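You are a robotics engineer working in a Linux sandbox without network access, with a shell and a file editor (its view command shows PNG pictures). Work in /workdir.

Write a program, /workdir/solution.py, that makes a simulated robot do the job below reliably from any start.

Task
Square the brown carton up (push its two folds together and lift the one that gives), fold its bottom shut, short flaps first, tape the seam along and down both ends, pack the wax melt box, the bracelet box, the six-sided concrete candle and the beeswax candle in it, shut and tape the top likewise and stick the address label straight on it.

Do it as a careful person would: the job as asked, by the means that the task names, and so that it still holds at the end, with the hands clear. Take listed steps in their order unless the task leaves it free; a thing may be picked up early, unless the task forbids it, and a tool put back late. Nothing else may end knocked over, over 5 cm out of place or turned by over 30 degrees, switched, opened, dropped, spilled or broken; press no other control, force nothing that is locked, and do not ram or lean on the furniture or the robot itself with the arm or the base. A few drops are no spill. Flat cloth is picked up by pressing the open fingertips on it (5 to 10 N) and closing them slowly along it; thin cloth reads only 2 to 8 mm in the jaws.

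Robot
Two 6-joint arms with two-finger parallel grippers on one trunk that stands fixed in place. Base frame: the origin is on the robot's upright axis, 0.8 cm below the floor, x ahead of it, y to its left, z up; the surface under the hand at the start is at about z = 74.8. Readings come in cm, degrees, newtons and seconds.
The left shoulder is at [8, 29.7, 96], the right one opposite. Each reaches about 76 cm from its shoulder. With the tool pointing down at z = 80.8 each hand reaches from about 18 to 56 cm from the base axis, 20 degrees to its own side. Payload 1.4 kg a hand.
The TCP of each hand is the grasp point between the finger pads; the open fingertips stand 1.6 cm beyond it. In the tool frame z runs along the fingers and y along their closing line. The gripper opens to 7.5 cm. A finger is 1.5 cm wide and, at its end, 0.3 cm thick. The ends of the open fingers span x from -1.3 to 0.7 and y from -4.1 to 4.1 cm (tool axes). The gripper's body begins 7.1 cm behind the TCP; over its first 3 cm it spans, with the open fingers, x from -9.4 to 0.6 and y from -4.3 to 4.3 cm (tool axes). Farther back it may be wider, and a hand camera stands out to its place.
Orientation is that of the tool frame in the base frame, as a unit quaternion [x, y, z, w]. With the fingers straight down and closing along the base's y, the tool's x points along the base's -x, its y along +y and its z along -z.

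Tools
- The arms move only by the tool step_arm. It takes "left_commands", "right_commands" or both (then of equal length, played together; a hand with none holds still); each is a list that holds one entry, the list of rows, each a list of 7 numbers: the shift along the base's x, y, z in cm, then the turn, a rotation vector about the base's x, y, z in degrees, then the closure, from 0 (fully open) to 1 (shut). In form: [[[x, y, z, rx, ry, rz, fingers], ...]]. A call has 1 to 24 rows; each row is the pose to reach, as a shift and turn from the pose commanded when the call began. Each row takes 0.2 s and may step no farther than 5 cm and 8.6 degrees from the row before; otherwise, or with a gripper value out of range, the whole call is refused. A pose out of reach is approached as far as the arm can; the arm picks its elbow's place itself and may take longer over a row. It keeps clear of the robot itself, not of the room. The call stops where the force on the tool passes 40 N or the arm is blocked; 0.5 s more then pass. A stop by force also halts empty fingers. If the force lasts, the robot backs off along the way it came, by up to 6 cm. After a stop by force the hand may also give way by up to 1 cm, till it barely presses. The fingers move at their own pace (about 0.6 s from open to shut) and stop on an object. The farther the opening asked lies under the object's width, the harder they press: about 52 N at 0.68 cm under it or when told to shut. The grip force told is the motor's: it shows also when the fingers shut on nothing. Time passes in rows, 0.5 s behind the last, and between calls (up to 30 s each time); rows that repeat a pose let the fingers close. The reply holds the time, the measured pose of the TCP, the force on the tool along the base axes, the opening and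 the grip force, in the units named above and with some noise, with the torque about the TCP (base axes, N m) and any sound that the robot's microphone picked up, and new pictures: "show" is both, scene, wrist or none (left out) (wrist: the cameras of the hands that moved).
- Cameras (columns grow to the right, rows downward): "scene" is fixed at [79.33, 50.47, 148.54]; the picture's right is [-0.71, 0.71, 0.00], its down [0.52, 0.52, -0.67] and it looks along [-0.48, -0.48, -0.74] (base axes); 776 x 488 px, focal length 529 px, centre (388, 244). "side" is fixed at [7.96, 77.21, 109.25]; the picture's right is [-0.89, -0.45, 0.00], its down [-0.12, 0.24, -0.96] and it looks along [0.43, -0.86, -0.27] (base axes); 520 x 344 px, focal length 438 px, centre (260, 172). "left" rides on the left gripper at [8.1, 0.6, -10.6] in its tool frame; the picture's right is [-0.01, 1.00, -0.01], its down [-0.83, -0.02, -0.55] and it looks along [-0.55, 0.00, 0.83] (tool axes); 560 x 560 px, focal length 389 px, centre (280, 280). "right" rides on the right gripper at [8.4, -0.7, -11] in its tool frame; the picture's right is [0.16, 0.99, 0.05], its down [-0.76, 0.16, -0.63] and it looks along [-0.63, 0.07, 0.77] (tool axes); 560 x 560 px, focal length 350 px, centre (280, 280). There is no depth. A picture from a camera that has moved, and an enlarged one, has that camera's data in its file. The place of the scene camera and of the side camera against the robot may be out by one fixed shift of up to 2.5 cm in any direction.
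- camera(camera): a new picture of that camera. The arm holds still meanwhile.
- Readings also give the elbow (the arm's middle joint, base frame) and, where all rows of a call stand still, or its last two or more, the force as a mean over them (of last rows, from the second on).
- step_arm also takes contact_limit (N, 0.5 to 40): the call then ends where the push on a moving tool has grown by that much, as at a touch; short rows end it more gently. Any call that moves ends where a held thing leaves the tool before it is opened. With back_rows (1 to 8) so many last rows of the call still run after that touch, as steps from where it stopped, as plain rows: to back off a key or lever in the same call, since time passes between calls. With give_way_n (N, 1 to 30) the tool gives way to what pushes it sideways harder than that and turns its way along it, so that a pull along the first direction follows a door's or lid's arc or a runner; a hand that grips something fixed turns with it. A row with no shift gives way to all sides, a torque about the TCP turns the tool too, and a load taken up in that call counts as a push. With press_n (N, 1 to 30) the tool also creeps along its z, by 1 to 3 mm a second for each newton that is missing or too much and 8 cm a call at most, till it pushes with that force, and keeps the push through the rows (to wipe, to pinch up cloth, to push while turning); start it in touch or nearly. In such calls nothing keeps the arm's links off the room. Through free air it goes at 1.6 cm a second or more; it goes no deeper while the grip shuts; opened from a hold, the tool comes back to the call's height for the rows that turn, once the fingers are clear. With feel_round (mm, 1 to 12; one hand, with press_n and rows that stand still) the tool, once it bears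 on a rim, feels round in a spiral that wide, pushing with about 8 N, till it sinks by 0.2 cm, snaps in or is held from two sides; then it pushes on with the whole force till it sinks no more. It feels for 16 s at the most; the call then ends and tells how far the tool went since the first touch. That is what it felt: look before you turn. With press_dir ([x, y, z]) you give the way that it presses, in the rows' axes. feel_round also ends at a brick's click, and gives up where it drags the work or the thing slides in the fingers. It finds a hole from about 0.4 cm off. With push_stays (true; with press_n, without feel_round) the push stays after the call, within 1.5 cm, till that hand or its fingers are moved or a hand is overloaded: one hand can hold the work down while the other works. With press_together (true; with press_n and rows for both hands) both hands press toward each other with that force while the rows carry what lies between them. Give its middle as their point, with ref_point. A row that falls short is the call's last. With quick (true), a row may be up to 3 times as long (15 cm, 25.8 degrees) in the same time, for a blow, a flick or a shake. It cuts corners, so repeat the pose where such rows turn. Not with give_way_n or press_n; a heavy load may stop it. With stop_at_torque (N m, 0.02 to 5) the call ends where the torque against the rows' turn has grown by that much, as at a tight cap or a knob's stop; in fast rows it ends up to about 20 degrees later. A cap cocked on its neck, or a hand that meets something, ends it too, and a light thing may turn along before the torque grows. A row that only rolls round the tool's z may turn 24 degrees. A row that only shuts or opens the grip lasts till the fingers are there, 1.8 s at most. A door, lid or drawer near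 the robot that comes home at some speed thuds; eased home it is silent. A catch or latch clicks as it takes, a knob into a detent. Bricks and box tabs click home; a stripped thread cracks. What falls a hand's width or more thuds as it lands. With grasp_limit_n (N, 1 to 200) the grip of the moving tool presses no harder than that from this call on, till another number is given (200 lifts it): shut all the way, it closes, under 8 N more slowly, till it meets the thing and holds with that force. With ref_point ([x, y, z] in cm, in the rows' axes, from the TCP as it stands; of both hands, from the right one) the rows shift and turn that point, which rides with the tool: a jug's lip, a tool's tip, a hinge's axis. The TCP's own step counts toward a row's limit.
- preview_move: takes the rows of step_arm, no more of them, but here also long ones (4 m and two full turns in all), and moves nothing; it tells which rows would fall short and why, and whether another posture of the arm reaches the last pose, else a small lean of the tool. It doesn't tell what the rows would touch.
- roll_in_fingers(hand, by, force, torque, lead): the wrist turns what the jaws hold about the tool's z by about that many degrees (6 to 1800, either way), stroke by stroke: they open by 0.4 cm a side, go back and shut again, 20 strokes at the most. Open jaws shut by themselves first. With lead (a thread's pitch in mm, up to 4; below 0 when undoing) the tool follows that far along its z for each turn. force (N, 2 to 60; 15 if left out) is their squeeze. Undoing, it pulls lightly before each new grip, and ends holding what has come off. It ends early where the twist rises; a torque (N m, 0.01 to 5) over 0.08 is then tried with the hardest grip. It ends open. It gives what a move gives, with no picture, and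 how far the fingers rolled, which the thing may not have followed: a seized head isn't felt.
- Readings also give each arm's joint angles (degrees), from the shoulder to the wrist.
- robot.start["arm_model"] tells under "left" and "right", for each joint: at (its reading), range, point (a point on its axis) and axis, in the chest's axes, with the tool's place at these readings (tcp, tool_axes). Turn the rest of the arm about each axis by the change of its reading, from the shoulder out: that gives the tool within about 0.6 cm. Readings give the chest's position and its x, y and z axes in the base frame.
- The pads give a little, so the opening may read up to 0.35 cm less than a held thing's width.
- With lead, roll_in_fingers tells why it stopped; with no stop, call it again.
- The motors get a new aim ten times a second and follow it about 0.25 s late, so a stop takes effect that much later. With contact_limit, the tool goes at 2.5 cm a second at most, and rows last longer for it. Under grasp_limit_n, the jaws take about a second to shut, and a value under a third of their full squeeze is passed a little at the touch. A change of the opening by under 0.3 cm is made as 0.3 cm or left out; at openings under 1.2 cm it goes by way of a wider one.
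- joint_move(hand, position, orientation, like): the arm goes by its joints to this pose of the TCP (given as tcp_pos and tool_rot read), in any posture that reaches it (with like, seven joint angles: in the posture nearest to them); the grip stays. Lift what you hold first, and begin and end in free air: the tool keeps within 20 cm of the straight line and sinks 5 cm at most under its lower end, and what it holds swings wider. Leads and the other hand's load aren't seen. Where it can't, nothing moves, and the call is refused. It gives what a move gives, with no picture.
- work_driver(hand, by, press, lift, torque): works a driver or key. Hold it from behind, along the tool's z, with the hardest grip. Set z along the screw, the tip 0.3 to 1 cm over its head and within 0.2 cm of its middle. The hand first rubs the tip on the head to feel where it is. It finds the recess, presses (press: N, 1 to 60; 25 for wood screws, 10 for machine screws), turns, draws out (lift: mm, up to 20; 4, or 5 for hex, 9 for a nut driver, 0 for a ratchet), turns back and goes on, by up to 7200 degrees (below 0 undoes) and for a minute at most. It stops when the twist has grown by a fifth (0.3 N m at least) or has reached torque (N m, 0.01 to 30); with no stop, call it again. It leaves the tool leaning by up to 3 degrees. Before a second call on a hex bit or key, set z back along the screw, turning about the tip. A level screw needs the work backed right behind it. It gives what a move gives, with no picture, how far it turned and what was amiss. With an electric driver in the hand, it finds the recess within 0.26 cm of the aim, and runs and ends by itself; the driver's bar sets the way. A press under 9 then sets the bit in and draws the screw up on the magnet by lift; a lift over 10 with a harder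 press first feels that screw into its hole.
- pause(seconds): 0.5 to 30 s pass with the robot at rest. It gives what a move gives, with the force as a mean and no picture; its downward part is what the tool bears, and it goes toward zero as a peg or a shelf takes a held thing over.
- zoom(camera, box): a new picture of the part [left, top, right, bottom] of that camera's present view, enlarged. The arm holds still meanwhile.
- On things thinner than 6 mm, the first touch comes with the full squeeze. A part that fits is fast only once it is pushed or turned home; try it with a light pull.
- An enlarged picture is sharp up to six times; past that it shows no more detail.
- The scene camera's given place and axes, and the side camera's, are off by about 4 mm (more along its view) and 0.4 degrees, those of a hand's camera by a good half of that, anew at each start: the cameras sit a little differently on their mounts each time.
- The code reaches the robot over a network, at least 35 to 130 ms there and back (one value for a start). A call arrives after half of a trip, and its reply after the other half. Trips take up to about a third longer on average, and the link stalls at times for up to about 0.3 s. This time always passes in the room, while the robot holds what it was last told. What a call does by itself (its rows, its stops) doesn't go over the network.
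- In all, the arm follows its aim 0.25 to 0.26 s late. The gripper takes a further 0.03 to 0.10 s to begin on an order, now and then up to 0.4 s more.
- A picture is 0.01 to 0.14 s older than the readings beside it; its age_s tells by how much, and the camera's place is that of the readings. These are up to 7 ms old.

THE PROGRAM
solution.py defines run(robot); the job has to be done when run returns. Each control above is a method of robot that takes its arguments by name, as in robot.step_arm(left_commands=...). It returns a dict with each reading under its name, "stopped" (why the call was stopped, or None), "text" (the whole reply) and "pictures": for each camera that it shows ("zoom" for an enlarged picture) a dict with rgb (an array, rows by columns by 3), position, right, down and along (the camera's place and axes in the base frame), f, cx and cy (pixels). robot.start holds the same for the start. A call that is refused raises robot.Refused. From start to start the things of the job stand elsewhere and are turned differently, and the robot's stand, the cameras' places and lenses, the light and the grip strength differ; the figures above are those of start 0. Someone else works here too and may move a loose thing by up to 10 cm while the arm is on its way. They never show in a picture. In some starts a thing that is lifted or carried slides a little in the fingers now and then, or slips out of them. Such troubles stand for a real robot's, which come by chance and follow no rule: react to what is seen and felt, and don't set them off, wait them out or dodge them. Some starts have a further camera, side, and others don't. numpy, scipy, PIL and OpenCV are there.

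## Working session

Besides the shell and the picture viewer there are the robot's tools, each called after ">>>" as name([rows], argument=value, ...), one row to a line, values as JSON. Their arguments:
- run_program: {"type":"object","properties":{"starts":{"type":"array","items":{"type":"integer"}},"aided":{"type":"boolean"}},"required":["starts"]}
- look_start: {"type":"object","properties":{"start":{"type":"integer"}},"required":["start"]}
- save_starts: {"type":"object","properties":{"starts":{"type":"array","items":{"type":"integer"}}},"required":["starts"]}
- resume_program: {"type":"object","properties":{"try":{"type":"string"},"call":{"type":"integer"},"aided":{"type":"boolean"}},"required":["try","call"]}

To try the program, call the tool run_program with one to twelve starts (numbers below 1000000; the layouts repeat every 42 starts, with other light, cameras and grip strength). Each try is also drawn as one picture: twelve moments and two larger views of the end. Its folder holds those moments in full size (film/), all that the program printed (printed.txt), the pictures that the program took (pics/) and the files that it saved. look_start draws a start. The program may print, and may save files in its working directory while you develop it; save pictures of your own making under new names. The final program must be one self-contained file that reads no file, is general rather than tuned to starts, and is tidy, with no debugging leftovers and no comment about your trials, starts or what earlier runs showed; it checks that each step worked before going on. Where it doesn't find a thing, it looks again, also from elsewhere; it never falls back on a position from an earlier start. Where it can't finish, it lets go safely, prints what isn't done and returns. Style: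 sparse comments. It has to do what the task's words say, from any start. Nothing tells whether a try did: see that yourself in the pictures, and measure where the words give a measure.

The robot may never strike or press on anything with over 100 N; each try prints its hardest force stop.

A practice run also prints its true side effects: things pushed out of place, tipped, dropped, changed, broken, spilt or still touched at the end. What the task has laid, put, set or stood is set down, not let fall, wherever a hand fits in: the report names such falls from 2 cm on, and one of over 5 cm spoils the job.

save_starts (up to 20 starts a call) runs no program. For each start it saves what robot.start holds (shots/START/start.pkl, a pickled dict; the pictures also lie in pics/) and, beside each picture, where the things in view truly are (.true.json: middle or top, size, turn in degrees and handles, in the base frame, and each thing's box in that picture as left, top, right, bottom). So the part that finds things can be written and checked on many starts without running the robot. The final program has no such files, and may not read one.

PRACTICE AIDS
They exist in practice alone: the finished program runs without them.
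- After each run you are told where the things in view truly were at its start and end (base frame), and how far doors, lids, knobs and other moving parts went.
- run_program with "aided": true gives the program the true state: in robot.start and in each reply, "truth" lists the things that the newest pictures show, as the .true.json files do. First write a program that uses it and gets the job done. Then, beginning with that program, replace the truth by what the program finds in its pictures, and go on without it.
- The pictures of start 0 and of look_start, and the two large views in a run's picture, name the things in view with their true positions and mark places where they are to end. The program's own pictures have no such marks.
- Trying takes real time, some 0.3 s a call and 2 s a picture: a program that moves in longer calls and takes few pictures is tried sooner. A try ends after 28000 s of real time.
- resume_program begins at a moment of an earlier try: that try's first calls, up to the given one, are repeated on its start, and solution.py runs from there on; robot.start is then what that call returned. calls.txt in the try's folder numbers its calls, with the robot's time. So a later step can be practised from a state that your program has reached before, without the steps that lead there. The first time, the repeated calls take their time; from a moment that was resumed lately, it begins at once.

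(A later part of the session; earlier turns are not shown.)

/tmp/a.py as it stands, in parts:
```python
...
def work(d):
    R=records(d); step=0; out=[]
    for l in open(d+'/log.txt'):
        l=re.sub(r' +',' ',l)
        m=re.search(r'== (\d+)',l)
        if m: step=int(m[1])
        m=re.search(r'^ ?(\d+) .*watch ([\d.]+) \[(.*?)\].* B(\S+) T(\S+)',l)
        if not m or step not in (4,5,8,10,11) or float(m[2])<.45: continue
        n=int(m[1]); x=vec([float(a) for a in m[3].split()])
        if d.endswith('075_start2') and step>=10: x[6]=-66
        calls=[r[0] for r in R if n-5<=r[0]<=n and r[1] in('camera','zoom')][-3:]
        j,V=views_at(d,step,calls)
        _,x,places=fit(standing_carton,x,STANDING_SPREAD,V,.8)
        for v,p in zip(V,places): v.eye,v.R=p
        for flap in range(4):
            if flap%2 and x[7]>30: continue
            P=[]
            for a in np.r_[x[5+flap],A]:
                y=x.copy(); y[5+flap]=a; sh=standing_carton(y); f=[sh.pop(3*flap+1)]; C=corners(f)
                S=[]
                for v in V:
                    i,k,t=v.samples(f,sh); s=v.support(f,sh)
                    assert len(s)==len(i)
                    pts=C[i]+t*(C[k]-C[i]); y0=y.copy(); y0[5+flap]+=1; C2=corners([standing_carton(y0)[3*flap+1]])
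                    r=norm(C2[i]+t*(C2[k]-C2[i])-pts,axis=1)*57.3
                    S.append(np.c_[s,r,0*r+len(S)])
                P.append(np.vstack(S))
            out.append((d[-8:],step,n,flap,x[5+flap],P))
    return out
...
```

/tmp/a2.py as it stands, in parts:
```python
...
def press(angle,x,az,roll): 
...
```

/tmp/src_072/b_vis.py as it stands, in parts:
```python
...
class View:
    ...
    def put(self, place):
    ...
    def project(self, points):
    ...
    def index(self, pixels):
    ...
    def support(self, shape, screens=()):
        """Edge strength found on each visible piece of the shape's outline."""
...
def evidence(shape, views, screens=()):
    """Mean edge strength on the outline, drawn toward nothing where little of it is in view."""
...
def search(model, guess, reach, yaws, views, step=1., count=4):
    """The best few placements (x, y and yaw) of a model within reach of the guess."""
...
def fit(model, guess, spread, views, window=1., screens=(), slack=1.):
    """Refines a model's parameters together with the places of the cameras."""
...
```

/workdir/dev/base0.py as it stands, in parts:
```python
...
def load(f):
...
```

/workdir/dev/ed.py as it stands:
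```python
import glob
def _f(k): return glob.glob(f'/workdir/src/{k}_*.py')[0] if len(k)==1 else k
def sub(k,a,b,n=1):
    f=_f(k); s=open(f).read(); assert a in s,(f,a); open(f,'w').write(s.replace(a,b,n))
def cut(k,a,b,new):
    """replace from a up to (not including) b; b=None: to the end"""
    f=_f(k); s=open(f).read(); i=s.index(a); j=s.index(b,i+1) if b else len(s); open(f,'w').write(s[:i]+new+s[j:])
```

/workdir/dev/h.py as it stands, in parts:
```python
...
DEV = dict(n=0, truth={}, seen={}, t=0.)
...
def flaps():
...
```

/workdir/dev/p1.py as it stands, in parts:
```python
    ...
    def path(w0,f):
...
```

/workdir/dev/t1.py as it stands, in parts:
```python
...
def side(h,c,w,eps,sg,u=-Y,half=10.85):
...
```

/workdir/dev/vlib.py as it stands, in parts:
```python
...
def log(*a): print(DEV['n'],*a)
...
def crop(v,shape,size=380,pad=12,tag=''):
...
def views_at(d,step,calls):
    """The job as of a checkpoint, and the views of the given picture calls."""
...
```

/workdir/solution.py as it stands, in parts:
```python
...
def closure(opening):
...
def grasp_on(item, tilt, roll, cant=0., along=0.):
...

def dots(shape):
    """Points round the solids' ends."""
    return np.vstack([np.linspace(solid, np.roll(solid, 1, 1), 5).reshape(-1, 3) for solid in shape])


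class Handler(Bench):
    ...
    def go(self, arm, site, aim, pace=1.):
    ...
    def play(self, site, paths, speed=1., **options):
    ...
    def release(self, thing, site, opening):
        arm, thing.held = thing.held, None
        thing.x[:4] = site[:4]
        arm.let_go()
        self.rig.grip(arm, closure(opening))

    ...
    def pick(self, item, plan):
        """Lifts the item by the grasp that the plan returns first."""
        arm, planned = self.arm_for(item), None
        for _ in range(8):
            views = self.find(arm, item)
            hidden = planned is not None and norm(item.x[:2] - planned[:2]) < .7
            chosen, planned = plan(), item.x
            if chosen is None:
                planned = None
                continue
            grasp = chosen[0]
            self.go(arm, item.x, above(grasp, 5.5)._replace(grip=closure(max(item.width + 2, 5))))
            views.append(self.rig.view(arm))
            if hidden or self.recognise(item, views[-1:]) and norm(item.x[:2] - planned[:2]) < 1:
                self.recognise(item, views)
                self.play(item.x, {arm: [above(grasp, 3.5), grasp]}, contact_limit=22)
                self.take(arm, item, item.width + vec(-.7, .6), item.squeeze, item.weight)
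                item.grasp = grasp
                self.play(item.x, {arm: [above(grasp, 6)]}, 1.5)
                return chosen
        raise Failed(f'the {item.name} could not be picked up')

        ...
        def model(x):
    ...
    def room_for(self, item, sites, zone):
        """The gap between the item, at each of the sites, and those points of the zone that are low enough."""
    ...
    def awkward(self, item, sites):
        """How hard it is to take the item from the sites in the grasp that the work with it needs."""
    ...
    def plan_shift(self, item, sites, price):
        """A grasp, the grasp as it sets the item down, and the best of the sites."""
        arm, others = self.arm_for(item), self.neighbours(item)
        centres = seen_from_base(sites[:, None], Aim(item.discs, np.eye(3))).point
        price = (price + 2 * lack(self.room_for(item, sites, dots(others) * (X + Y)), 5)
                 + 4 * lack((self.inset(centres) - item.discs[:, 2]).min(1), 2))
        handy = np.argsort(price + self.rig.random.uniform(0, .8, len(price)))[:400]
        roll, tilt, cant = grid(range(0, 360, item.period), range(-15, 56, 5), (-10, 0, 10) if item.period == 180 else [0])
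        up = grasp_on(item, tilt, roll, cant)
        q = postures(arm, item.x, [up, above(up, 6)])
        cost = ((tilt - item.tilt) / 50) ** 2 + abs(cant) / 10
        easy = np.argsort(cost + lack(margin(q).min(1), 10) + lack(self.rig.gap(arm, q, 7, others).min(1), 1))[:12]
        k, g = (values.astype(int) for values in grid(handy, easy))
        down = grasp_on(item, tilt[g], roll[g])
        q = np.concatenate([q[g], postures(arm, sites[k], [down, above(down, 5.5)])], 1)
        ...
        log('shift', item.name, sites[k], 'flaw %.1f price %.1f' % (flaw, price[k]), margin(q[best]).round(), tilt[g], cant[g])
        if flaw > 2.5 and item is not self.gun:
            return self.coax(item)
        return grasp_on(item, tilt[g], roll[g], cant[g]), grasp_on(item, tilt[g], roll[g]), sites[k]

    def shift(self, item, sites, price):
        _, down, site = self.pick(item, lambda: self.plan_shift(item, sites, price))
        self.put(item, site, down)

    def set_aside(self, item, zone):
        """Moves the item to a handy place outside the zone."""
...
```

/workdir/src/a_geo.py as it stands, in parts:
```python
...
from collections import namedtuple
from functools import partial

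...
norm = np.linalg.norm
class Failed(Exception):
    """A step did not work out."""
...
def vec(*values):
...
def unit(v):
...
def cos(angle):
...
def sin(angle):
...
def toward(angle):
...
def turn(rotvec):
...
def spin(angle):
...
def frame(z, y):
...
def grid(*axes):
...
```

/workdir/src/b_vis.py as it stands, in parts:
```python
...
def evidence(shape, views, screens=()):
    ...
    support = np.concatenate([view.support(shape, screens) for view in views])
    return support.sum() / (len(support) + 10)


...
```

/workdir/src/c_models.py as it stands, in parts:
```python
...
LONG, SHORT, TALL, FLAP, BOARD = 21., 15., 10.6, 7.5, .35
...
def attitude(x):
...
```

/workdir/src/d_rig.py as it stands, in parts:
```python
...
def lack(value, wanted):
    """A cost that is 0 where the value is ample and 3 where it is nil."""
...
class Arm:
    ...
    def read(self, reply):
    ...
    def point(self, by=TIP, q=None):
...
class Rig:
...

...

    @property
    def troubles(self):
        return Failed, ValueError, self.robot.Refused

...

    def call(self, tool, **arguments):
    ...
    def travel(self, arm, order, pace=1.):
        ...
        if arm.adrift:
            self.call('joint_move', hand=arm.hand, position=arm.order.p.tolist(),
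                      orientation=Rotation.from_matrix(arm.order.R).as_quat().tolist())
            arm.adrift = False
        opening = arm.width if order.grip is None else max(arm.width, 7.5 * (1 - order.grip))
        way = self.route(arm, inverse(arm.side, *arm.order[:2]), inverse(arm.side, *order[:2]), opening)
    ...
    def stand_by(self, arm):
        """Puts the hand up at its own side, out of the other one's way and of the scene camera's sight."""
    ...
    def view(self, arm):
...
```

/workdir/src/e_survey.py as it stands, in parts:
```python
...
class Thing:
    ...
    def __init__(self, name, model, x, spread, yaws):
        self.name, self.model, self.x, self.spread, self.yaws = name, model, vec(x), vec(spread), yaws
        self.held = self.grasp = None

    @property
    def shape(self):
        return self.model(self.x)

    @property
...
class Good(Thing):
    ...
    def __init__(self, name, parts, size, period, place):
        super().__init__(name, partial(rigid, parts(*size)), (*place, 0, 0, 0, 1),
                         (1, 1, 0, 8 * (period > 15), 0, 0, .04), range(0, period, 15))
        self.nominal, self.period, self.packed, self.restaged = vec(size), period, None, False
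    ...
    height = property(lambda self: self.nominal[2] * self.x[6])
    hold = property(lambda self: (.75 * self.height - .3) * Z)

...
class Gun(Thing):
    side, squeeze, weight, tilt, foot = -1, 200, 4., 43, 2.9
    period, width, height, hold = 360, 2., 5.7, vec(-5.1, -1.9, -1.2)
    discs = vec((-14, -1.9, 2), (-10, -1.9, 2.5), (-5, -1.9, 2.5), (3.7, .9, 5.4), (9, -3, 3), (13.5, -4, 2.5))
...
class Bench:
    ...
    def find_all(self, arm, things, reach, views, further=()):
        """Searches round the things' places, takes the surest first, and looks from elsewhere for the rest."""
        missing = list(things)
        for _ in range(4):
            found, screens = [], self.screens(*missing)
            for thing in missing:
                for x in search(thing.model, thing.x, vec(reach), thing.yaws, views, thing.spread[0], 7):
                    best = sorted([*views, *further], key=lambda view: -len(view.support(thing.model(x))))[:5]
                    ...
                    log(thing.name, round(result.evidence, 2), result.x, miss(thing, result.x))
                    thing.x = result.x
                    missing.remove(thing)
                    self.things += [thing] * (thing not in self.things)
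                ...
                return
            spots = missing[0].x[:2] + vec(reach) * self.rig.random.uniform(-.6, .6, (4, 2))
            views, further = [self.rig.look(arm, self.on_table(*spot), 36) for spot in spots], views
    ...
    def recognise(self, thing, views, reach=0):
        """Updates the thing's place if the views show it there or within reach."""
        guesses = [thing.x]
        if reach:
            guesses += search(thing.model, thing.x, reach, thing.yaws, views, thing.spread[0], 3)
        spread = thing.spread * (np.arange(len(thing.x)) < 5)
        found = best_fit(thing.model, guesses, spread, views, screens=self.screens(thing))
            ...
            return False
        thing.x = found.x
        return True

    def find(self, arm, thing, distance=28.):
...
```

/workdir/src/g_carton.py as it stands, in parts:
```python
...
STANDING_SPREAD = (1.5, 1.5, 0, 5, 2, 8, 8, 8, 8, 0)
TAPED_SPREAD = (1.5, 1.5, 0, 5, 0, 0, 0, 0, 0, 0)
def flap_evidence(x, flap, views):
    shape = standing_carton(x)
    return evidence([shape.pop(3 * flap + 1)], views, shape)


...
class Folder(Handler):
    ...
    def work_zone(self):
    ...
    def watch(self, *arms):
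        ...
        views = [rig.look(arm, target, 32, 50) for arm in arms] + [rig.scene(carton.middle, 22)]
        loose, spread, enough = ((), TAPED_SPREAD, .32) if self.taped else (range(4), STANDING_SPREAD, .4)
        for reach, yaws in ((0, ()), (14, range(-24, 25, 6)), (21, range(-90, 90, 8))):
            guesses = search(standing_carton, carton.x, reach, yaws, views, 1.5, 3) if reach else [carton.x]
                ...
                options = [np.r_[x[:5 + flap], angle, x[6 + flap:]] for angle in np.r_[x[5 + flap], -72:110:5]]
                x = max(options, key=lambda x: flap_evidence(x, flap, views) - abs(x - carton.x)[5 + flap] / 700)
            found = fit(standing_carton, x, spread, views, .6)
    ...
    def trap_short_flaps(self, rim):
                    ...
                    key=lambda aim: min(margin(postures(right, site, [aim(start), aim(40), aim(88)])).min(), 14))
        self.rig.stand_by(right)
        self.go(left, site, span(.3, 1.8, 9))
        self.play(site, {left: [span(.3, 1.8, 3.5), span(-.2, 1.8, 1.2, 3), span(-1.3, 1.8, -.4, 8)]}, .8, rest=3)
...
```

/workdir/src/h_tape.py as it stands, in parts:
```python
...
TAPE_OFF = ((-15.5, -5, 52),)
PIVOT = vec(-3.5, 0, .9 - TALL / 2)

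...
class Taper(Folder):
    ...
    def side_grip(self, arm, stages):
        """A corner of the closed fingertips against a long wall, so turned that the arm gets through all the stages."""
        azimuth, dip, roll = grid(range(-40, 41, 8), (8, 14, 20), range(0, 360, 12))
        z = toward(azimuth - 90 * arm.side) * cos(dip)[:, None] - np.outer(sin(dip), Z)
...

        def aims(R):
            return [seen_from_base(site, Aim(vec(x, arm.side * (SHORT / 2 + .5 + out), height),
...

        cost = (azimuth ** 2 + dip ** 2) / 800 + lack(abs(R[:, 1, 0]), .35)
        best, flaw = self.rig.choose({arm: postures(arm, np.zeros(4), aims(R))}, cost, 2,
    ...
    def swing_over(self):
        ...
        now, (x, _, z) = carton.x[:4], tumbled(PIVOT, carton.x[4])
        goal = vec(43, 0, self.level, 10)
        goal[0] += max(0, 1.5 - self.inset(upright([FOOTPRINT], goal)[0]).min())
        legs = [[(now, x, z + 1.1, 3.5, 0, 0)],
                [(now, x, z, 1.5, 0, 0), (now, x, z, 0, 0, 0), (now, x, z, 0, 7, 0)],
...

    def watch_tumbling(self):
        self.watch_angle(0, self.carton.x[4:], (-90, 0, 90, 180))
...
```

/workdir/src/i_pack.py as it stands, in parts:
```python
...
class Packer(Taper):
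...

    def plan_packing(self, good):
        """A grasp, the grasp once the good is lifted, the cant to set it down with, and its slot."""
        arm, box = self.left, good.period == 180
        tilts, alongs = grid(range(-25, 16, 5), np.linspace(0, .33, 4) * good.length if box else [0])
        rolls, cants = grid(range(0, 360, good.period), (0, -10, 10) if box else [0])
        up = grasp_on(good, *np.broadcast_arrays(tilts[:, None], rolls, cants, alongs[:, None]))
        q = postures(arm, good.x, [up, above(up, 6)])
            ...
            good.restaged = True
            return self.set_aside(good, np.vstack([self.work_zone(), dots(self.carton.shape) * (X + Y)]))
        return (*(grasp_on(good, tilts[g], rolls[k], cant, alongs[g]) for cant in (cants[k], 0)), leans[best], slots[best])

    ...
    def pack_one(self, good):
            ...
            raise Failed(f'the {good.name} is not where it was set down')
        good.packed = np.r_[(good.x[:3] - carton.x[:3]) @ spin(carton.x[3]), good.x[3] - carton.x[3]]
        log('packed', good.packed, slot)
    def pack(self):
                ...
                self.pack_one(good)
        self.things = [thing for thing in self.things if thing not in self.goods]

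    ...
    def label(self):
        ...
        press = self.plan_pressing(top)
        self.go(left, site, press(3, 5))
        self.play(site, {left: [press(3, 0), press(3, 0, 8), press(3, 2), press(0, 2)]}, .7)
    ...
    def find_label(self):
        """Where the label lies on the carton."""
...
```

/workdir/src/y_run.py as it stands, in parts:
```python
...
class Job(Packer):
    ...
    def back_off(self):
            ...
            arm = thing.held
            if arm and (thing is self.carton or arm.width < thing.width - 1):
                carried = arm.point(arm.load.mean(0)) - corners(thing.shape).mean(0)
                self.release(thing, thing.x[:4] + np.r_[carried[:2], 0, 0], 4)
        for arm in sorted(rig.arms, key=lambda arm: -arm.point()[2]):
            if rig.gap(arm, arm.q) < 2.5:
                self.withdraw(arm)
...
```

```bash
cd /workdir; sed -n '/^def outline/,/^def evidence/p' src/b_vis.py
```

```text
def outline(shape, eye, spacing, screens=()):
    """Samples on the edges seen from the eye, as corner, corner and fraction between them."""
    pairs, base = [], 0
    for solid in shape:
        n = solid.shape[1]
        normals, offsets = planes(solid)
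        seen = normals @ eye > offsets
        sides, before = seen[:n], np.roll(seen[:n], 1)
        k = base + np.arange(n)
        ring = np.c_[k, np.roll(k, -1)]
        pairs.append(ring[sides | seen[n + 1]] + n)
        if norm(solid[1, 0] - solid[0, 0]) > .1:
            pairs += [ring[sides | seen[n]], np.c_[k, k + n][sides ^ before if n > 8 else sides | before]]
        base += 2 * n
    i, j = np.vstack(pairs).T
    V = corners(shape)
    counts = np.round(norm(V[i] - V[j], axis=1) / spacing + .1).astype(int)
    t = np.concatenate([(np.arange(n) + .5) / max(n, 1) for n in counts])[:, None]
    i, j = np.repeat(i, counts), np.repeat(j, counts)
    keep = ~hidden(V[i] + t * (V[j] - V[i]), eye, [*shape, *screens])
    return i[keep], j[keep], t[keep]


# ---------------------------------------------------------------- pictures

BINS = 16
Fit = namedtuple('Fit', 'evidence x places')


def edge_maps(rgb):
    """Strength (0 to 1) of straight edges at each pixel, for each direction."""
    r, g, b = cv2.split(cv2.GaussianBlur(np.log(rgb.astype(np.float32) + 12), (0, 0), .8))
    image = cv2.merge([(r + g + b) / 3, 1.5 * (r - g), g - b])
    dx, dy = (cv2.Sobel(image, -1, *order, scale=1 / 8) for order in ((1, 0), (0, 1)))
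    v, u = np.mgrid[-5:6, -5:6]
    maps = []
    for angle in np.arange(BINS) * 180 / BINS:
        c, s = float(cos(angle)), float(sin(angle))
        line = np.maximum(0, 1 - abs(v * c - u * s)) * (abs(u * c + v * s) < 5.6)
        across = cv2.filter2D(dy * c - dx * s, -1, line / line.sum())
        sharp = across * (across - cv2.GaussianBlur(across, (0, 0), 2.5))
        maps.append(cv2.transform(sharp, np.ones((1, 3), np.float32)))
    maps = np.maximum(maps, 0)
    grain = 8 * float(np.median(maps[:, ::8, ::8])) + 3e-5
    peak = cv2.dilate(maps.max(0), np.ones((3, 3)))
    return maps / (.93 * peak + .07 * cv2.dilate(peak, np.ones((9, 9))) + grain)


def twisted(place, twist):
    return place[0] + twist[:3], turn(twist[3:]) @ place[1]


class View:
    """A picture with its camera's place, which is uncertain by a twist (shift, turn) of the given spread."""

    def __init__(self, picture, place, spread, balls):
        self.rgb, self.f = picture['rgb'], picture['f']
        self.centre = vec(picture['cx'], picture['cy']) - .5
        self.spread, self.blurred = spread, {}
        self.put(place)
        free = np.zeros(self.rgb.shape[:2], np.uint8)
        free[3:-3, 3:-3] = 1
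        for centres, radii in balls:
            for d, radius in zip((centres - self.eye) @ self.R, radii):
                if d[2] > radius / 2 + .5:
                    u, v = np.clip(self.centre + self.f * d[:2] / d[2], -9999, 9999).astype(int)
                    cv2.circle(free, (int(u), int(v)), int(self.f * radius / d[2]), 0, -1)
        self.free = free > 0
        self.edges = np.uint8(255 * edge_maps(self.rgb)) * free

    def put(self, place):
        self.place = self.eye, self.R = place

    def twist(self, twist):
        self.eye, self.R = twisted(self.place, twist)

    def project(self, points):
        d = (points - self.eye) @ self.R
        return self.centre + self.f * d[..., :2] / np.maximum(d[..., 2:], 1)

    def ground(self, pixels, z):
        """Where the rays through the pixels meet the level z."""
        rays = (pixels - self.centre) / self.f @ self.R[:, :2].T + self.R[:, 2]
        return self.eye + rays * (z - self.eye[2]) / np.minimum(rays[..., 2:], -1e-3)

    def scale(self, point):
        return self.f / max(norm(point - self.eye), 1)

    def index(self, pixels):
        rows, columns = self.rgb.shape[:2]
        return (np.clip(pixels[..., 1] + .5, 0, rows - 1).astype(int),
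                np.clip(pixels[..., 0] + .5, 0, columns - 1).astype(int))

    def strokes(self, points, directions):
        """Pixel, normal and direction bin of short pieces of edge."""
        pixels = self.project(points)
        angle = heading(self.project(points + .1 * unit(directions)) - pixels)
        return pixels, toward(angle + 90)[..., :2], np.round(angle * BINS / 180).astype(int) % BINS

    def samples(self, shape, screens=(), pixels=9):
        spacing = max(pixels / self.scale(shape[0].mean((0, 1))), .4)
        return outline(shape, self.eye, spacing, screens)

    def rough_support(self, shape, shifts, step):
        """Tolerant edge evidence for the shape under each of many shifts."""
        V = corners(shape)
        if not self.free[self.index(self.project(V[::3] + shifts[::7, None]))].any():
            return np.zeros(len(shifts))
        i, j, t = self.samples(shape, pixels=14)
        points = V[i] + t * (V[j] - V[i])
        bins = self.strokes(points, V[j] - V[i])[2]
        cell = int(np.clip(step * self.scale(V.mean(0)) / 3 + 1, 2, 6))
        if cell not in self.blurred:
            size = (3 * cell - 1 | 1,) * 2
            maps = vec([cv2.blur(cv2.dilate(e, np.ones(size)), size)[::cell, ::cell] for e in self.edges]) / 255
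            self.blurred[cell] = np.float16((maps - .7 * maps.mean(0) - .1) * self.free[::cell, ::cell])
        rows, columns = self.index(self.project(points + shifts[:, None]) + (cell - 1) / 2)
        return self.blurred[cell][bins, rows // cell, columns // cell].sum(1, float)

    def support(self, shape, screens=()):
        """Edge strength found on each visible piece of the shape's outline."""
        i, j, t = self.samples(shape, screens)
        V = corners(shape)
        pixels, normals, bins = self.strokes(V[i] + t * (V[j] - V[i]), V[j] - V[i])
        near = pixels[:, None] + normals[:, None] * np.linspace(-1.2, 1.2, 3)[:, None]
        return self.edges[(bins[:, None], *self.index(near))].max(1, initial=0)[self.free[self.index(pixels)]] / 255

    def pulls(self, V, dV, samples, window):
        """Weighted equations that draw an outline to the edges within about window cm of it."""
        i, j, t = samples
        points = V[i] + t * (V[j] - V[i])
        pixels, normals, bins = self.strokes(points, V[j] - V[i])
        scale = self.scale(V.mean(0))
        width = max(window * scale, 1.3)
        steps = np.arange(-int(2.5 * width), int(2.5 * width) + 1)
        near = self.index(pixels[:, None] + normals[:, None] * steps[:, None])
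        votes = (self.edges[(bins[:, None], *near)] / 255) ** 2 * np.exp(-.5 * (steps / width) ** 2)
        mass = votes.sum(1) + 1e-9
        offset = votes @ steps / mass
        weight = np.sqrt(mass / (mass + .4) * self.free[self.index(pixels)]) / np.hypot(.25 * scale, width)
        slope = np.stack([dot(self.project(points + .01 * e) - pixels, normals) * 100 for e in np.eye(3)], -1)
        by_shape = dot(dV[:, i] + t * (dV[:, j] - dV[:, i]), slope).T
        by_twist = -np.c_[slope, np.radians(np.cross(points - self.eye, slope))]
        return by_shape * weight[:, None], by_twist * weight[:, None], offset * weight


def evidence(shape, views, screens=()):
```

```bash
cd /workdir; python3 - <<'E'
s=open('/tmp/a.py').read()
s=s.replace("assert len(s)==len(i)","keep=v.free[v.index(v.project(C[i]+t*(C[k]-C[i])))]; i,k,t=i[keep],k[keep],t[keep]")
open('/tmp/a.py','w').write(s)
E
time python3 /tmp/a.py; cat > /tmp/c.py <<'E'
import pickle,numpy as np
O=pickle.load(open('/tmp/flaps.pkl','rb')); A=np.arange(-72,110,5)
for name,w in (('all',lambda r:1+0*r),('lin',lambda r:r/7.5),('sq',lambda r:(r/7.5)**2),('edge',lambda r:r>7.3)):
  for k,p0 in ((10,0),(10,.35),(30,.35),(60,.35),(60,.3)):
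    D=[]
    for d,step,n,flap,a,P in O:
        sc=np.array([((w(S[:,1])*S[:,0]).sum()+k*p0)/(w(S[:,1]).sum()+k) for S in P]); off=abs(np.r_[a,A]-a)
        D.append(sc[off<8].max()-sc[off>20].max())
    D=np.array(D); print(name,k,p0,np.percentile(D,[0,1,3,10,25,50]).round(2),(D<0).sum(),(D<.07).sum(),len(D))
    if (name,k)==('lin',30): print([(O[i][:5],D[i].round(2)) for i in np.argsort(D)[:10]])
E
python3 /tmp/c.py
```

```text
390
all 10 0 [-0.02  0.03  0.05  0.13  0.21  0.26] 2 15 390
all 10 0.35 [-0.02  0.03  0.05  0.13  0.21  0.26] 3 17 390
all 30 0.35 [-0.02  0.02  0.05  0.11  0.19  0.23] 2 20 390
all 60 0.35 [-0.02  0.02  0.05  0.1   0.16  0.2 ] 2 24 390
all 60 0.3 [-0.02  0.02  0.04  0.1   0.16  0.2 ] 2 23 390
lin 10 0 [-0.14  0.    0.1   0.19  0.25  0.31] 4 10 390
lin 10 0.35 [-0.04  0.03  0.11  0.19  0.24  0.3 ] 4 9 390
lin 30 0.35 [-0.04  0.02  0.08  0.15  0.21  0.26] 3 11 390
[(('5_start5', 11, 514, 0, np.float64(91.9549348982751)), np.float64(-0.04)), (('_start56', 5, 191, 2, np.float64(103.46417620817525)), np.float64(-0.02)), (('_start56', 11, 442, 2, np.float64(98.73517682362217)), np.float64(-0.01)), (('_start48', 11, 503, 0, np.float64(-5.813211342012185)), np.float64(0.0)), (('_start55', 11, 465, 0, np.float64(-0.10023286253025726)), np.float64(0.02)), (('5_start2', 10, 451, 1, np.float64(-67.71465665357516)), np.float64(0.03)), (('_start55', 5, 190, 2, np.float64(89.51865696791305)), np.float64(0.04)), (('_start46', 8, 321, 0, np.float64(-0.8040577590121093)), np.float64(0.04)), (('_start49', 11, 502, 0, np.float64(-7.592704737840756)), np.float64(0.06)), (('5_start2', 5, 159, 2, np.float64(-2.939825784649393)), np.float64(0.06))]
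lin 60 0.35 [-0.02  0.02  0.07  0.12  0.17  0.21] 3 11 390
lin 60 0.3 [-0.04  0.01  0.07  0.13  0.17  0.22] 3 13 390
sq 10 0 [-0.27 -0.08  0.06  0.17  0.25  0.3 ] 10 13 390
sq 10 0.35 [-0.11 -0.03  0.07  0.16  0.23  0.29] 7 13 390
sq 30 0.35 [-0.06 -0.02  0.06  0.13  0.19  0.25] 6 13 390
sq 60 0.35 [-0.04 -0.01  0.06  0.11  0.15  0.2 ] 7 17 390
sq 60 0.3 [-0.06 -0.02  0.05  0.12  0.16  0.21] 7 19 390
edge 10 0 [-0.35 -0.2  -0.03  0.14  0.21  0.28] 13 22 390
edge 10 0.35 [-0.23 -0.09  0.02  0.12  0.19  0.26] 10 21 390
edge 30 0.35 [-0.15 -0.07  0.03  0.11  0.16  0.22] 8 24 390
edge 60 0.35 [-0.09 -0.05  0.03  0.09  0.13  0.17] 7 29 390
edge 60 0.3 [-0.09 -0.05  0.02  0.09  0.14  0.18] 8 28 390
real	1m39.556s
user	3m9.300s
sys	0m4.194s
```

```bash
cd /workdir; cat > /tmp/e.py <<'E'
exec(open('/workdir/dev/ed.py').read())
# turn over
sub('h',"PIVOT = vec(-3.5, 0, .9 - TALL / 2)","PIVOT = vec(-3.5, 0, 1.2 - TALL / 2)")
cut('h',"        azimuth, dip, roll = grid(range(-40, 41, 8)","        def aims(R):",'''        azimuth, dip, flip = grid(range(-36, 37, 3), range(6, 28, 3), (1, -1))
        z = toward(azimuth - 90 * arm.side) * cos(dip)[:, None] - np.outer(sin(dip), Z)
        R = frame(z, flip[:, None] * np.cross(z, Y))

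''')
sub('h','"""A corner of the closed fingertips against a long wall, so turned that the arm gets through all the stages."""','"""A corner of the closed pads against a long wall, so turned that the arm gets through all the stages."""')
sub('h',"cost = (azimuth ** 2 + dip ** 2) / 800 + lack(abs(R[:, 1, 0]), .35)","cost = 8 * (abs(R[:, 1, 0]) - .35) ** 2")
cut('h',"        legs = [[(now, x, z + 1.1","    def watch_tumbling",'''        legs = [[(now, x, z + .8, 3.5, 0, 0)],
                [(now, x, z, 1.5, 0, 0), (now, x, z, 0, 0, 0), (now, x, z, 0, squeeze, 0)],
                [(now, x, z + 3, 0, squeeze, 0), *((goal, x, 20, 0, squeeze, twist) for twist in (0, *(8, -8) * 4, 0))],
                [(goal, *place, 0, squeeze, 0) for place in ((-7, 19.5), (-3, 17), (1, 15))],
                [(goal, *place, 0, squeeze, 0) for place in ((2.5, 12), (3.5, 9.2))],
                [(goal, 3.5, 9.2, 0, 0, 0), (goal, 3.5, 10, 3.5, 0, 0)]]
        paths, spans = {arm: self.side_grip(arm, sum(legs, [])) for arm in arms}, []
        for arm in arms:
            self.go(arm, np.zeros(4), paths[arm].pop(0))
        for leg in legs[1:]:
            if spans and spans[-1] < spans[0] - .7:
                raise Failed('the carton has slipped from the fingertips')
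            self.play(np.zeros(4), {arm: [path.pop(0) for _ in leg] for arm, path in paths.items()}, .7, rest=3)
            spans.append(norm(self.left.point() - self.right.point()))
            log('span', spans[-1].round(2))
        carton.x = np.r_[goal, 180]

''')
sub('h',"        goal = vec(43, 0, self.level, 10)\n","        goal, squeeze = vec(43, 0, self.level, 10), (8, 11, 6, 13)[self.rig.attempt]\n")
# resync
sub('d','''            self.call('joint_move', hand=arm.hand, position=arm.order.p.tolist(),
                      orientation=Rotation.from_matrix(arm.order.R).as_quat().tolist())
            arm.adrift = False
''','''            with suppress(self.robot.Refused):
                self.call('joint_move', hand=arm.hand, position=arm.order.p.tolist(),
                          orientation=Rotation.from_matrix(arm.order.R).as_quat().tolist())
                arm.adrift = False
''')
sub('a',"from functools import","from contextlib import suppress\nfrom functools import")
# watch
sub('b','''def evidence(shape, views, screens=()):
    """Mean edge strength on the outline, drawn toward nothing where little of it is in view."""''','''def evidence(shape, views, screens=(), unseen=0.):
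    """Mean edge strength on the outline, drawn toward a set value where little of it is in view."""''')
sub('b',"return support.sum() / (len(support) + 10)","return (support.sum() + 10 * unseen) / (len(support) + 10)")
sub('g',"views, shape)\n","views, shape, .35)\n")
sub('g',"        loose, spread, enough = ((), TAPED_SPREAD, .32) if self.taped else (range(4), STANDING_SPREAD, .4)\n","        spread, enough = (TAPED_SPREAD, .32) if self.taped else (STANDING_SPREAD, .4)\n        loose = range(4) if arms and not self.taped else ()\n")
sub('g',"- abs(x - carton.x)[5 + flap] / 700)","- min(abs(x - carton.x)[5 + flap], 30) / 600)")
# label
cut('i',"        self.go(left, site, press(3, 5))","        rig.stand_by(right)\n        self.find_label()",'''        self.go(left, site, press(3.4, 5))
        self.play(site, {left: [press(3.4, 0), press(3.4, 0, 9)]}, .7, rest=4)
        away = unit((lay.point - press(3.4, 0).point) * (X + Y))
        self.play(track, {right: [lay._replace(grip=.85)]}, rest=4)
        self.play(track, {right: [lay._replace(point=lay.point + far * away - low * Z) for far, low in ((3.5, .7), (6.5, 0))]}, .6)
        self.play(site, {left: [press(3.4, 2), press(0, 2), press(0, 0), press(0, 0, 8)]}, .7)
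        self.play(site, {left: [press(0, 2), press(-4, 2), press(-4, 0), press(-4, 0, 8), press(-4, 5)]}, .7)
''')
# toppled candles
sub('e',"        self.held = self.grasp = None\n","""        self.held = self.grasp = None
        self.upset = False

    def guesses(self, reach, views, count):
        return search(self.model, self.x, reach, self.yaws, views, self.spread[0], count)
""")
sub('e',"(1, 1, 0, 8 * (period > 15), 0, 0, .04)","(1, 1, 0, 8, 0, 0, .04)")
sub('e',"""    @property
    def discs(self):
        if self.period""","""    def guesses(self, reach, views, count):
        \"\"\"A candle that has been upset may lie on its side.\"\"\"
        if not self.upset or self.period == 180:
            return super().guesses(reach, views, count)
        topple = vec(0, 0, self.width / 2, 0, 0, 90, 0)
        standing = self.x - self.x[5] / 90 * topple
        return (search(self.model, standing, reach, self.yaws, views, 1, count)
                + search(self.model, standing + topple, reach, range(0, 360, 15), views, 1, 2 * count))

    @property
    def discs(self):
        if self.period""")
sub('e',"search(thing.model, thing.x, vec(reach), thing.yaws, views, thing.spread[0], 7)","thing.guesses(vec(reach), views, 7)")
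sub('e',"""        guesses = [thing.x]
        if reach:
            guesses += search(thing.model, thing.x, reach, thing.yaws, views, thing.spread[0], 3)
""","""        guesses = [thing.x, *thing.guesses(reach, views, 3)] if reach else [thing.x]
""")
sub('e',"            spots = missing[0].x[:2]","            missing[0].upset = attempt > 0 or missing[0].upset\n            spots = missing[0].x[:2]")
sub('e',"        missing = list(things)\n        for _ in range(4):","        missing = list(things)\n        for attempt in range(4):")
sub('f',"        arm, thing.held = thing.held, None\n","        arm, thing.held, thing.upset = thing.held, None, False\n")
sub('y',"np.r_[carried[:2], 0, 0], 4)\n","np.r_[carried[:2], 0, 0], 4)\n                thing.upset = True\n")
E
python3 /tmp/e.py; cat > /tmp/a.py <<'E'
exec(open('/workdir/dev/vlib.py').read())
d='/workdir/runs/075_start45'
ims=[]
for calls in ((56,57),(61,63),(75,77),(83,85)):
    j,V=views_at(d,1,calls); g=j.goods[2]; g.upset=True; g.x[:2]=49.8,36.2
    t=time.time(); j.recognise(g,V,13); print(time.time()-t)
    y=g.x.copy(); y[:3]+=g.height*attitude(y)[:,2]; y[3]+=180; print(fit(g.model,y,g.spread,V).evidence)
    ims+=[crop(v,g.shape,300,30) for v in V]
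cv2.imwrite('/tmp/o.png',np.vstack([np.hstack(ims[:4]),np.hstack(ims[4:])]))
print(DEV['truth']['six-sided concrete candle'])
E
python3 /tmp/a.py
```

```text
57 see concrete candle 0.73 [ 45.37  29.61  77.52 237.87   0.    90.     1.02] ERR[-0.5 -0.   0. ] -0 k0.99
0.594510555267334
0.6728251864125933
63 see concrete candle 0.63 [ 45.3   29.67  77.52 237.13   0.    90.     1.02] ERR[-0.5  0.1  0. ] -1 k0.99
0.5861358642578125
0.663837180441797
77 see concrete candle 0.62 [41.48 32.   77.52 57.68  0.   90.    1.02] ERR[-0.7  0.   0. ] -0 k0.99
0.5973186492919922
0.6167820069204153
85 see concrete candle 0.67 [41.56 31.97 77.52 57.38  0.   90.    1.02] ERR[-0.6 -0.   0. ] -1 k0.99
0.6114017963409424
0.6558441558441559
{'name': 'six-sided concrete candle', 'centre': [44.0, 30.8, 77.5], 'size': [5.2, 5.9, 4.4], 'yaw': 58.0, 'tilt': 90, 'foot_top_z': [73.6, 81.3]}
```

View /tmp/o.png

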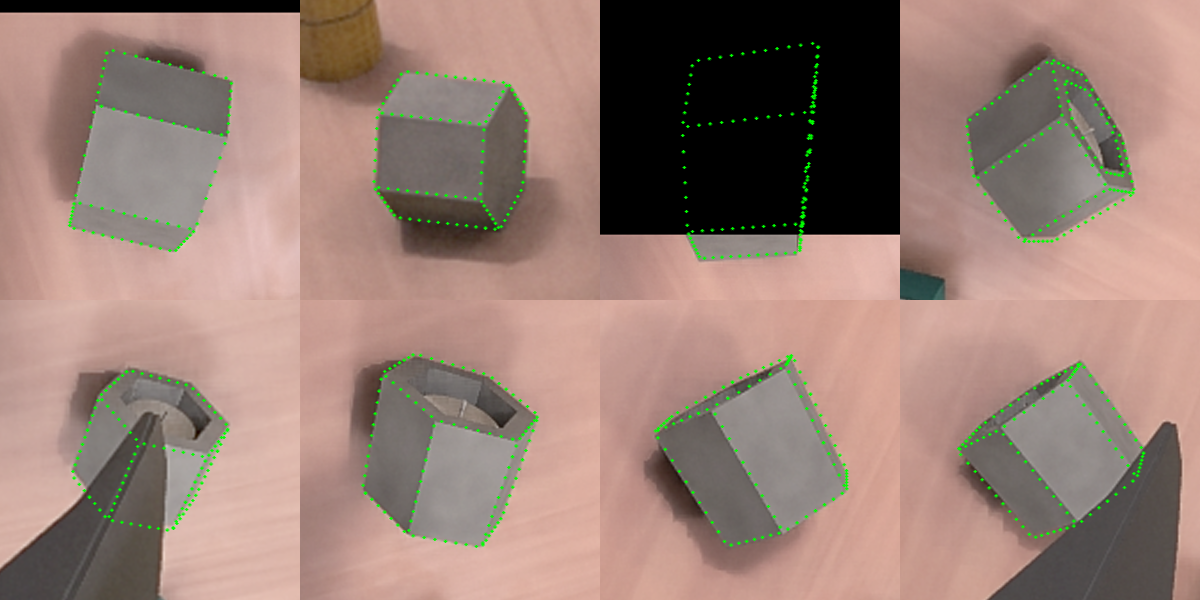

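```bash
cd /workdir; cat > /tmp/e.py <<'E'
exec(open('/workdir/dev/ed.py').read())
sub('e',"""        thing.x = found.x
        return True
""","""        thing.see(found.x, views)
        return True
""")
sub('e',"                    thing.x = result.x\n","                    thing.see(result.x, views)\n")
sub('e',"""self.spread[0], count)

""","""self.spread[0], count)

    def see(self, x, views):
        self.x = x

""")
sub('e',"""range(0, 360, 15), views, 1, 2 * count))

""","""range(0, 360, 15), views, 1, 2 * count))

    def see(self, x, views):
        ways = [x, x + np.r_[self.height * attitude(x)[:, 2], 180, 0, 0, 0]] if x[5] and self.period == 60 else [x]
        self.x = max(ways, key=lambda x: evidence(self.model(x)[-1:], views, self.model(x)[:-1], .35))

""")
sub('e',"    hold = property(lambda self: (.75","    span = property(lambda self: self.length if self.x[5] else self.width)\n    hold = property(lambda self: (.75")
sub('e',"    period, width, height, hold = 360, 2., 5.7,","    period, span, height, hold = 360, 2., 5.7,")
sub('f',"closure(max(item.width + 2, 5))","closure(max(item.span + 2, 5))")
sub('f',"item.width + vec(-.7, .6)","item.span + vec(-.7, .6)")
sub('f',"max(item.width + 2, 5))\n        self.play","max(item.span + 2, 5))\n        self.play")
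sub('y',"thing.width - 1","thing.span - 1")
sub('f',"def dots(shape):",'''def as_it_lies(item, grasp):
    return grasp._replace(point=grasp.point @ turn(-item.x[5] * X), R=turn(item.x[5] * X) @ grasp.R)


def dots(shape):''')
sub('f',"""        up = grasp_on(item, tilt, roll, cant)
""","""        if item.x[5]:
            roll, tilt, cant = grid((-90, 90), range(-65, 66, 5), [0])
            others += self.fixed[:1]
        up = as_it_lies(item, grasp_on(item, tilt, roll, cant))
""")
sub('f','"""A grasp, the grasp as it sets the item down, and','"""A grasp, the grasp as it sets the item down upright, and')
sub('f',"return grasp_on(item, tilt[g], roll[g], cant[g]), grasp_on","return as_it_lies(item, grasp_on(item, tilt[g], roll[g], cant[g])), grasp_on")
sub('f',"if flaw > 2.5 and item is not self.gun:","if flaw > 2.5 and item is not self.gun and not item.x[5]:")
sub('f',"""        _, down, site = self.pick(item, lambda: self.plan_shift(item, sites, price))
        self.put(item, site, down)""","""        _, item.grasp, site = self.pick(item, lambda: self.plan_shift(item, sites, price))
        item.x = np.r_[site, 0, 0, item.x[6]]
        self.put(item, site, item.grasp)""")
sub('i',"""        arm, box = self.left, good.period == 180
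""","""        arm, box = self.left, good.period == 180
        if good.x[5]:
            return self.restage(good)
""")
sub('i',"""            return self.set_aside(good, np.vstack([self.work_zone(), dots(self.carton.shape) * (X + Y)]))
""","""            return self.restage(good)
""")
sub('i',"    def plan_packing(self, good):","""    def restage(self, good):
        self.set_aside(good, np.vstack([self.work_zone(), dots(self.carton.shape) * (X + Y)]))

    def plan_packing(self, good):""")
cut('i',"        good.packed = np.r_[(good.x[:3]","        self.things = [thing for",'''        self.note_slot(good)
        log('packed', good.packed, slot)

    def note_slot(self, good):
        site = self.carton.x
        slot = np.r_[(good.x[:3] - site[:3]) @ spin(site[3]), good.x[3] - site[3]]
        if abs(slot[0]) < LONG / 2 and abs(slot[1]) < SHORT / 2:
            good.packed = slot

    def pack(self):
        self.rig.stand_by(self.right)
        for good in self.goods:
            if good.upset:
                self.note_slot(good)
            if good.packed is None:
                self.pack_one(good)
''')
E
python3 /tmp/e.py; grep -n "\.width" src/[f-y]*.py | cut -c1-150; cat > /tmp/a.py <<'E'
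exec(open('/workdir/dev/vlib.py').read())
d='/workdir/runs/075_start45'
for calls in ((56,57),(61,63),(75,77),(83,85)):
    j,V=views_at(d,1,calls); g=j.goods[2]; g.upset=True; g.x[:2]=49.8,36.2
    j.recognise(g,V,13); print(g.x.round(1))
sites = np.stack(grid(range(22, 68, 2), np.arange(10, 70, 2), [j.level], range(0, 360, 15)), -1)
for k in (2,3):
  g=j.goods[k]; keep=g.x.copy()
  for xy in ((38,30),(50,36)):
    for yaw in range(0,360,45):
        g.x=np.r_[xy,j.level+g.width/2,yaw,0,90,g.x[6]]; j.things=[j.carton,g]
        print(xy,yaw,end=' '); j.plan_shift(g,sites,2*lack(j.room_for(g,sites,j.work_zone()),3)+j.awkward(g,sites)/2)
  g.x=keep
E
python3 /tmp/a.py
```

```text
src/f_goods.py:66:        if not widths[0] < arm.width < widths[1]:
src/f_goods.py:192:        arm, length, width = self.left, good.length, good.width
src/i_pack.py:13:    return grasp._replace(point=dot(S, grasp.point[..., None, :]) + good.width / 2 * sin(norm(rotvec, axis=-1))[..., None] * Z,
src/i_pack.py:106:        best, flaw = self.rig.choose({arm: q}, cost, 1.3, opening=good.width + .6, shape=self.screens(good), alone=True)
src/i_pack.py:108:        log('pack', good.name, slots[best], 'flaw %.1f pick %.1f' % (flaw, picks[g, k]), margin(q[best]).round(), self.rig.gap(arm, 
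src/i_pack.py:138:        self.release(good, site, good.width + 1)
src/y_run.py:39:            if arm and (thing is self.carton or arm.width < thing.span - 1):
57 see concrete candle 0.73 [ 45.37  29.61  77.52 237.87   0.    90.     1.02] ERR[-0.5 -0.   0. ] -0 k0.99
[ 41.7  31.9  77.5 417.9   0.   90.    1. ]
63 see concrete candle 0.63 [ 45.3   29.67  77.52 237.13   0.    90.     1.02] ERR[-0.5  0.1  0. ] -1 k0.99
[ 45.3  29.7  77.5 237.1   0.   90.    1. ]
77 see concrete candle 0.62 [41.48 32.   77.52 57.68  0.   90.    1.02] ERR[-0.7  0.   0. ] -0 k0.99
[ 45.2  29.7  77.5 237.7   0.   90.    1. ]
85 see concrete candle 0.67 [41.56 31.97 77.52 57.38  0.   90.    1.02] ERR[-0.6 -0.   0. ] -1 k0.99
[ 45.2  29.6  77.5 237.4   0.   90.    1. ]
(38, 30) 0 Traceback (most recent call last):
  File "/tmp/a.py", line 12, in <module>
    print(xy,yaw,end=' '); j.plan_shift(g,sites,2*lack(j.room_for(g,sites,j.work_zone()),3)+j.awkward(g,sites)/2)
                           ~~~~~~~~~~~~^^^^^^^^^^^^^^^^^^^^^^^^^^^^^^^^^^^^^^^^^^^^^^^^^^^^^^^^^^^^^^^^^^^^^^^^^^
  File "/workdir/src/f_goods.py", line 158, in plan_shift
    price = (price + 2 * lack(self.room_for(item, sites, dots(others) * (X + Y)), 5)
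                                                         ~~~~^^^^^^^^
  File "/workdir/src/f_goods.py", line 39, in dots
    return np.vstack([np.linspace(solid, np.roll(solid, 1, 1), 5).reshape(-1, 3) for solid in shape])
           ~~~~~~~~~^^^^^^^^^^^^^^^^^^^^^^^^^^^^^^^^^^^^^^^^^^^^^^^^^^^^^^^^^^^^^^^^^^^^^^^^^^^^^^^^^
    return _nx.concatenate(arrs, 0, dtype=dtype, casting=casting)
           ~~~~~~~~~~~~~~~^^^^^^^^^^^^^^^^^^^^^^^^^^^^^^^^^^^^^^^
ValueError: need at least one array to concatenate
```

```bash
cd /workdir; sed -i 's/self.model(x)\[:-1\], .35))/self.model(x)[:-1], .5))/' src/e_survey.py; sed -i 's/j.things=\[j.carton,g\]/j.things=[j.carton,g,j.feeder]/' /tmp/a.py; python3 /tmp/a.py | grep -v "see conc" | cut -c1-150
```

```text
[ 45.4  29.6  77.5 237.9   0.   90.    1. ]
[ 41.6  32.   77.5 417.1   0.   90.    1. ]
[ 45.2  29.7  77.5 237.7   0.   90.    1. ]
[ 45.2  29.6  77.5 237.4   0.   90.    1. ]
(38, 30) 0 85 shift concrete candle [48.   26.   74.98 15.  ] flaw 0.0 price 0.1 [35. 25. 37. 37.] 50.0 0.0
(38, 30) 45 85 shift concrete candle [50.   40.   74.98 30.  ] flaw 0.0 price 0.1 [18.  9. 22. 22.] 65.0 0.0
(38, 30) 90 85 shift concrete candle [50.   40.   74.98 30.  ] flaw 4.2 price 0.1 [ 8. -2. 22. 22.] 65.0 0.0
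(38, 30) 135 85 shift concrete candle [ 40.    22.    74.98 135.  ] flaw 0.1 price 0.1 [18.  9. 18. 19.] 65.0 0.0
(38, 30) 180 85 shift concrete candle [ 50.    44.    74.98 180.  ] flaw 0.0 price 0.1 [35. 25. 27. 27.] 50.0 0.0
(38, 30) 225 85 shift concrete candle [ 42.    44.    74.98 165.  ] flaw 0.9 price 0.1 [ 4.  9. 10. 10.] -45.0 0.0
(38, 30) 270 85 shift concrete candle [40.   44.   74.98 45.  ] flaw 2.8 price 0.1 [ 6. 12. 22. 22.] -65.0 0.0
(38, 30) 315 85 shift concrete candle [40.   24.   74.98 15.  ] flaw 1.1 price 0.1 [ 4.  9. 24. 24.] -45.0 0.0
(50, 36) 0 85 shift concrete candle [50.   28.   74.98 15.  ] flaw 0.0 price 0.1 [ 9.  9. 25. 25.] -45.0 0.0
(50, 36) 45 85 shift concrete candle [50.   40.   74.98 15.  ] flaw 31.6 price 0.1 [-21. -22.  -5.  -6.] 65.0 0.0
(50, 36) 90 85 shift concrete candle [48.   38.   74.98  0.  ] flaw 61.7 price 0.1 [-33. -35. -23. -28.] 65.0 0.0
(50, 36) 135 85 shift concrete candle [52.   38.   74.98 15.  ] flaw 45.4 price 0.1 [-27. -29.   1.  -1.] 65.0 0.0
(50, 36) 180 85 shift concrete candle [40.   44.   74.98 45.  ] flaw 0.7 price 0.1 [ 5.  5. 30. 30.] -55.0 0.0
(50, 36) 225 85 shift concrete candle [ 44.    44.    74.98 180.  ] flaw 0.0 price 0.1 [37. 40. 30. 30.] -40.0 0.0
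(50, 36) 270 85 shift concrete candle [ 40.    36.    74.98 165.  ] flaw 0.0 price 0.1 [11. 13. 26. 28.] -40.0 0.0
(50, 36) 315 85 shift concrete candle [38.   22.   74.98 15.  ] flaw 0.0 price 0.1 [23. 26. 17. 17.] -40.0 0.0
(38, 30) 0 85 shift beeswax candle [48.   22.   74.98 15.  ] flaw 0.0 price 0.1 [31. 22. 38. 38.] 50.0 0.0
(38, 30) 45 85 shift beeswax candle [50.   42.   74.98 30.  ] flaw 0.8 price 0.1 [14.  5. 20. 20.] 65.0 0.0
(38, 30) 90 85 shift beeswax candle [48.   42.   74.98 30.  ] flaw 10.4 price 0.1 [ 1. -9. 16. 16.] 65.0 0.0
(38, 30) 135 85 shift beeswax candle [46.   42.   74.98 45.  ] flaw 0.8 price 0.1 [14.  5. 23. 23.] 65.0 0.0
(38, 30) 180 85 shift beeswax candle [ 50.    42.    74.98 165.  ] flaw 0.0 price 0.1 [31. 22. 36. 36.] 50.0 0.0
(38, 30) 225 85 shift beeswax candle [ 38.    42.    74.98 180.  ] flaw 0.8 price 0.1 [ 5.  5. 20. 20.] -10.0 0.0
(38, 30) 270 85 shift beeswax candle [38.   44.   74.98 30.  ] flaw 3.0 price 0.1 [ 0.  7. 19. 12.] -65.0 0.0
(38, 30) 315 85 shift beeswax candle [38.   42.   74.98 45.  ] flaw 0.0 price 0.1 [ 9. 15. 27. 27.] -60.0 0.0
(50, 36) 0 85 shift beeswax candle [48.   22.   74.98  0.  ] flaw 0.1 price 0.1 [ 8.  8. 34. 26.] -50.0 0.0
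(50, 36) 45 85 shift beeswax candle [48.   44.   74.98 15.  ] flaw 40.9 price 0.1 [-25. -27. -14. -21.] 65.0 0.0
(50, 36) 90 85 shift beeswax candle [ 52.    24.    74.98 345.  ] flaw 79.6 price 0.1 [-40. -41. -33. -40.] 65.0 0.0
(50, 36) 135 85 shift beeswax candle [38.   44.   74.98 15.  ] flaw 53.6 price 0.1 [-32. -32.  -2.  -8.] -65.0 0.0
(50, 36) 180 85 shift beeswax candle [48.   44.   74.98 30.  ] flaw 0.7 price 0.1 [ 5.  5. 27. 20.] -60.0 0.0
(50, 36) 225 85 shift beeswax candle [ 38.    44.    74.98 180.  ] flaw 0.0 price 0.1 [36. 39. 29. 30.] -40.0 0.0
(50, 36) 270 85 shift beeswax candle [ 38.    36.    74.98 165.  ] flaw 0.0 price 0.1 [ 9. 13. 22. 25.] -45.0 0.0
(50, 36) 315 85 shift beeswax candle [40.   26.   74.98 15.  ] flaw 0.0 price 0.1 [20. 23. 26. 26.] -40.0 0.0
```

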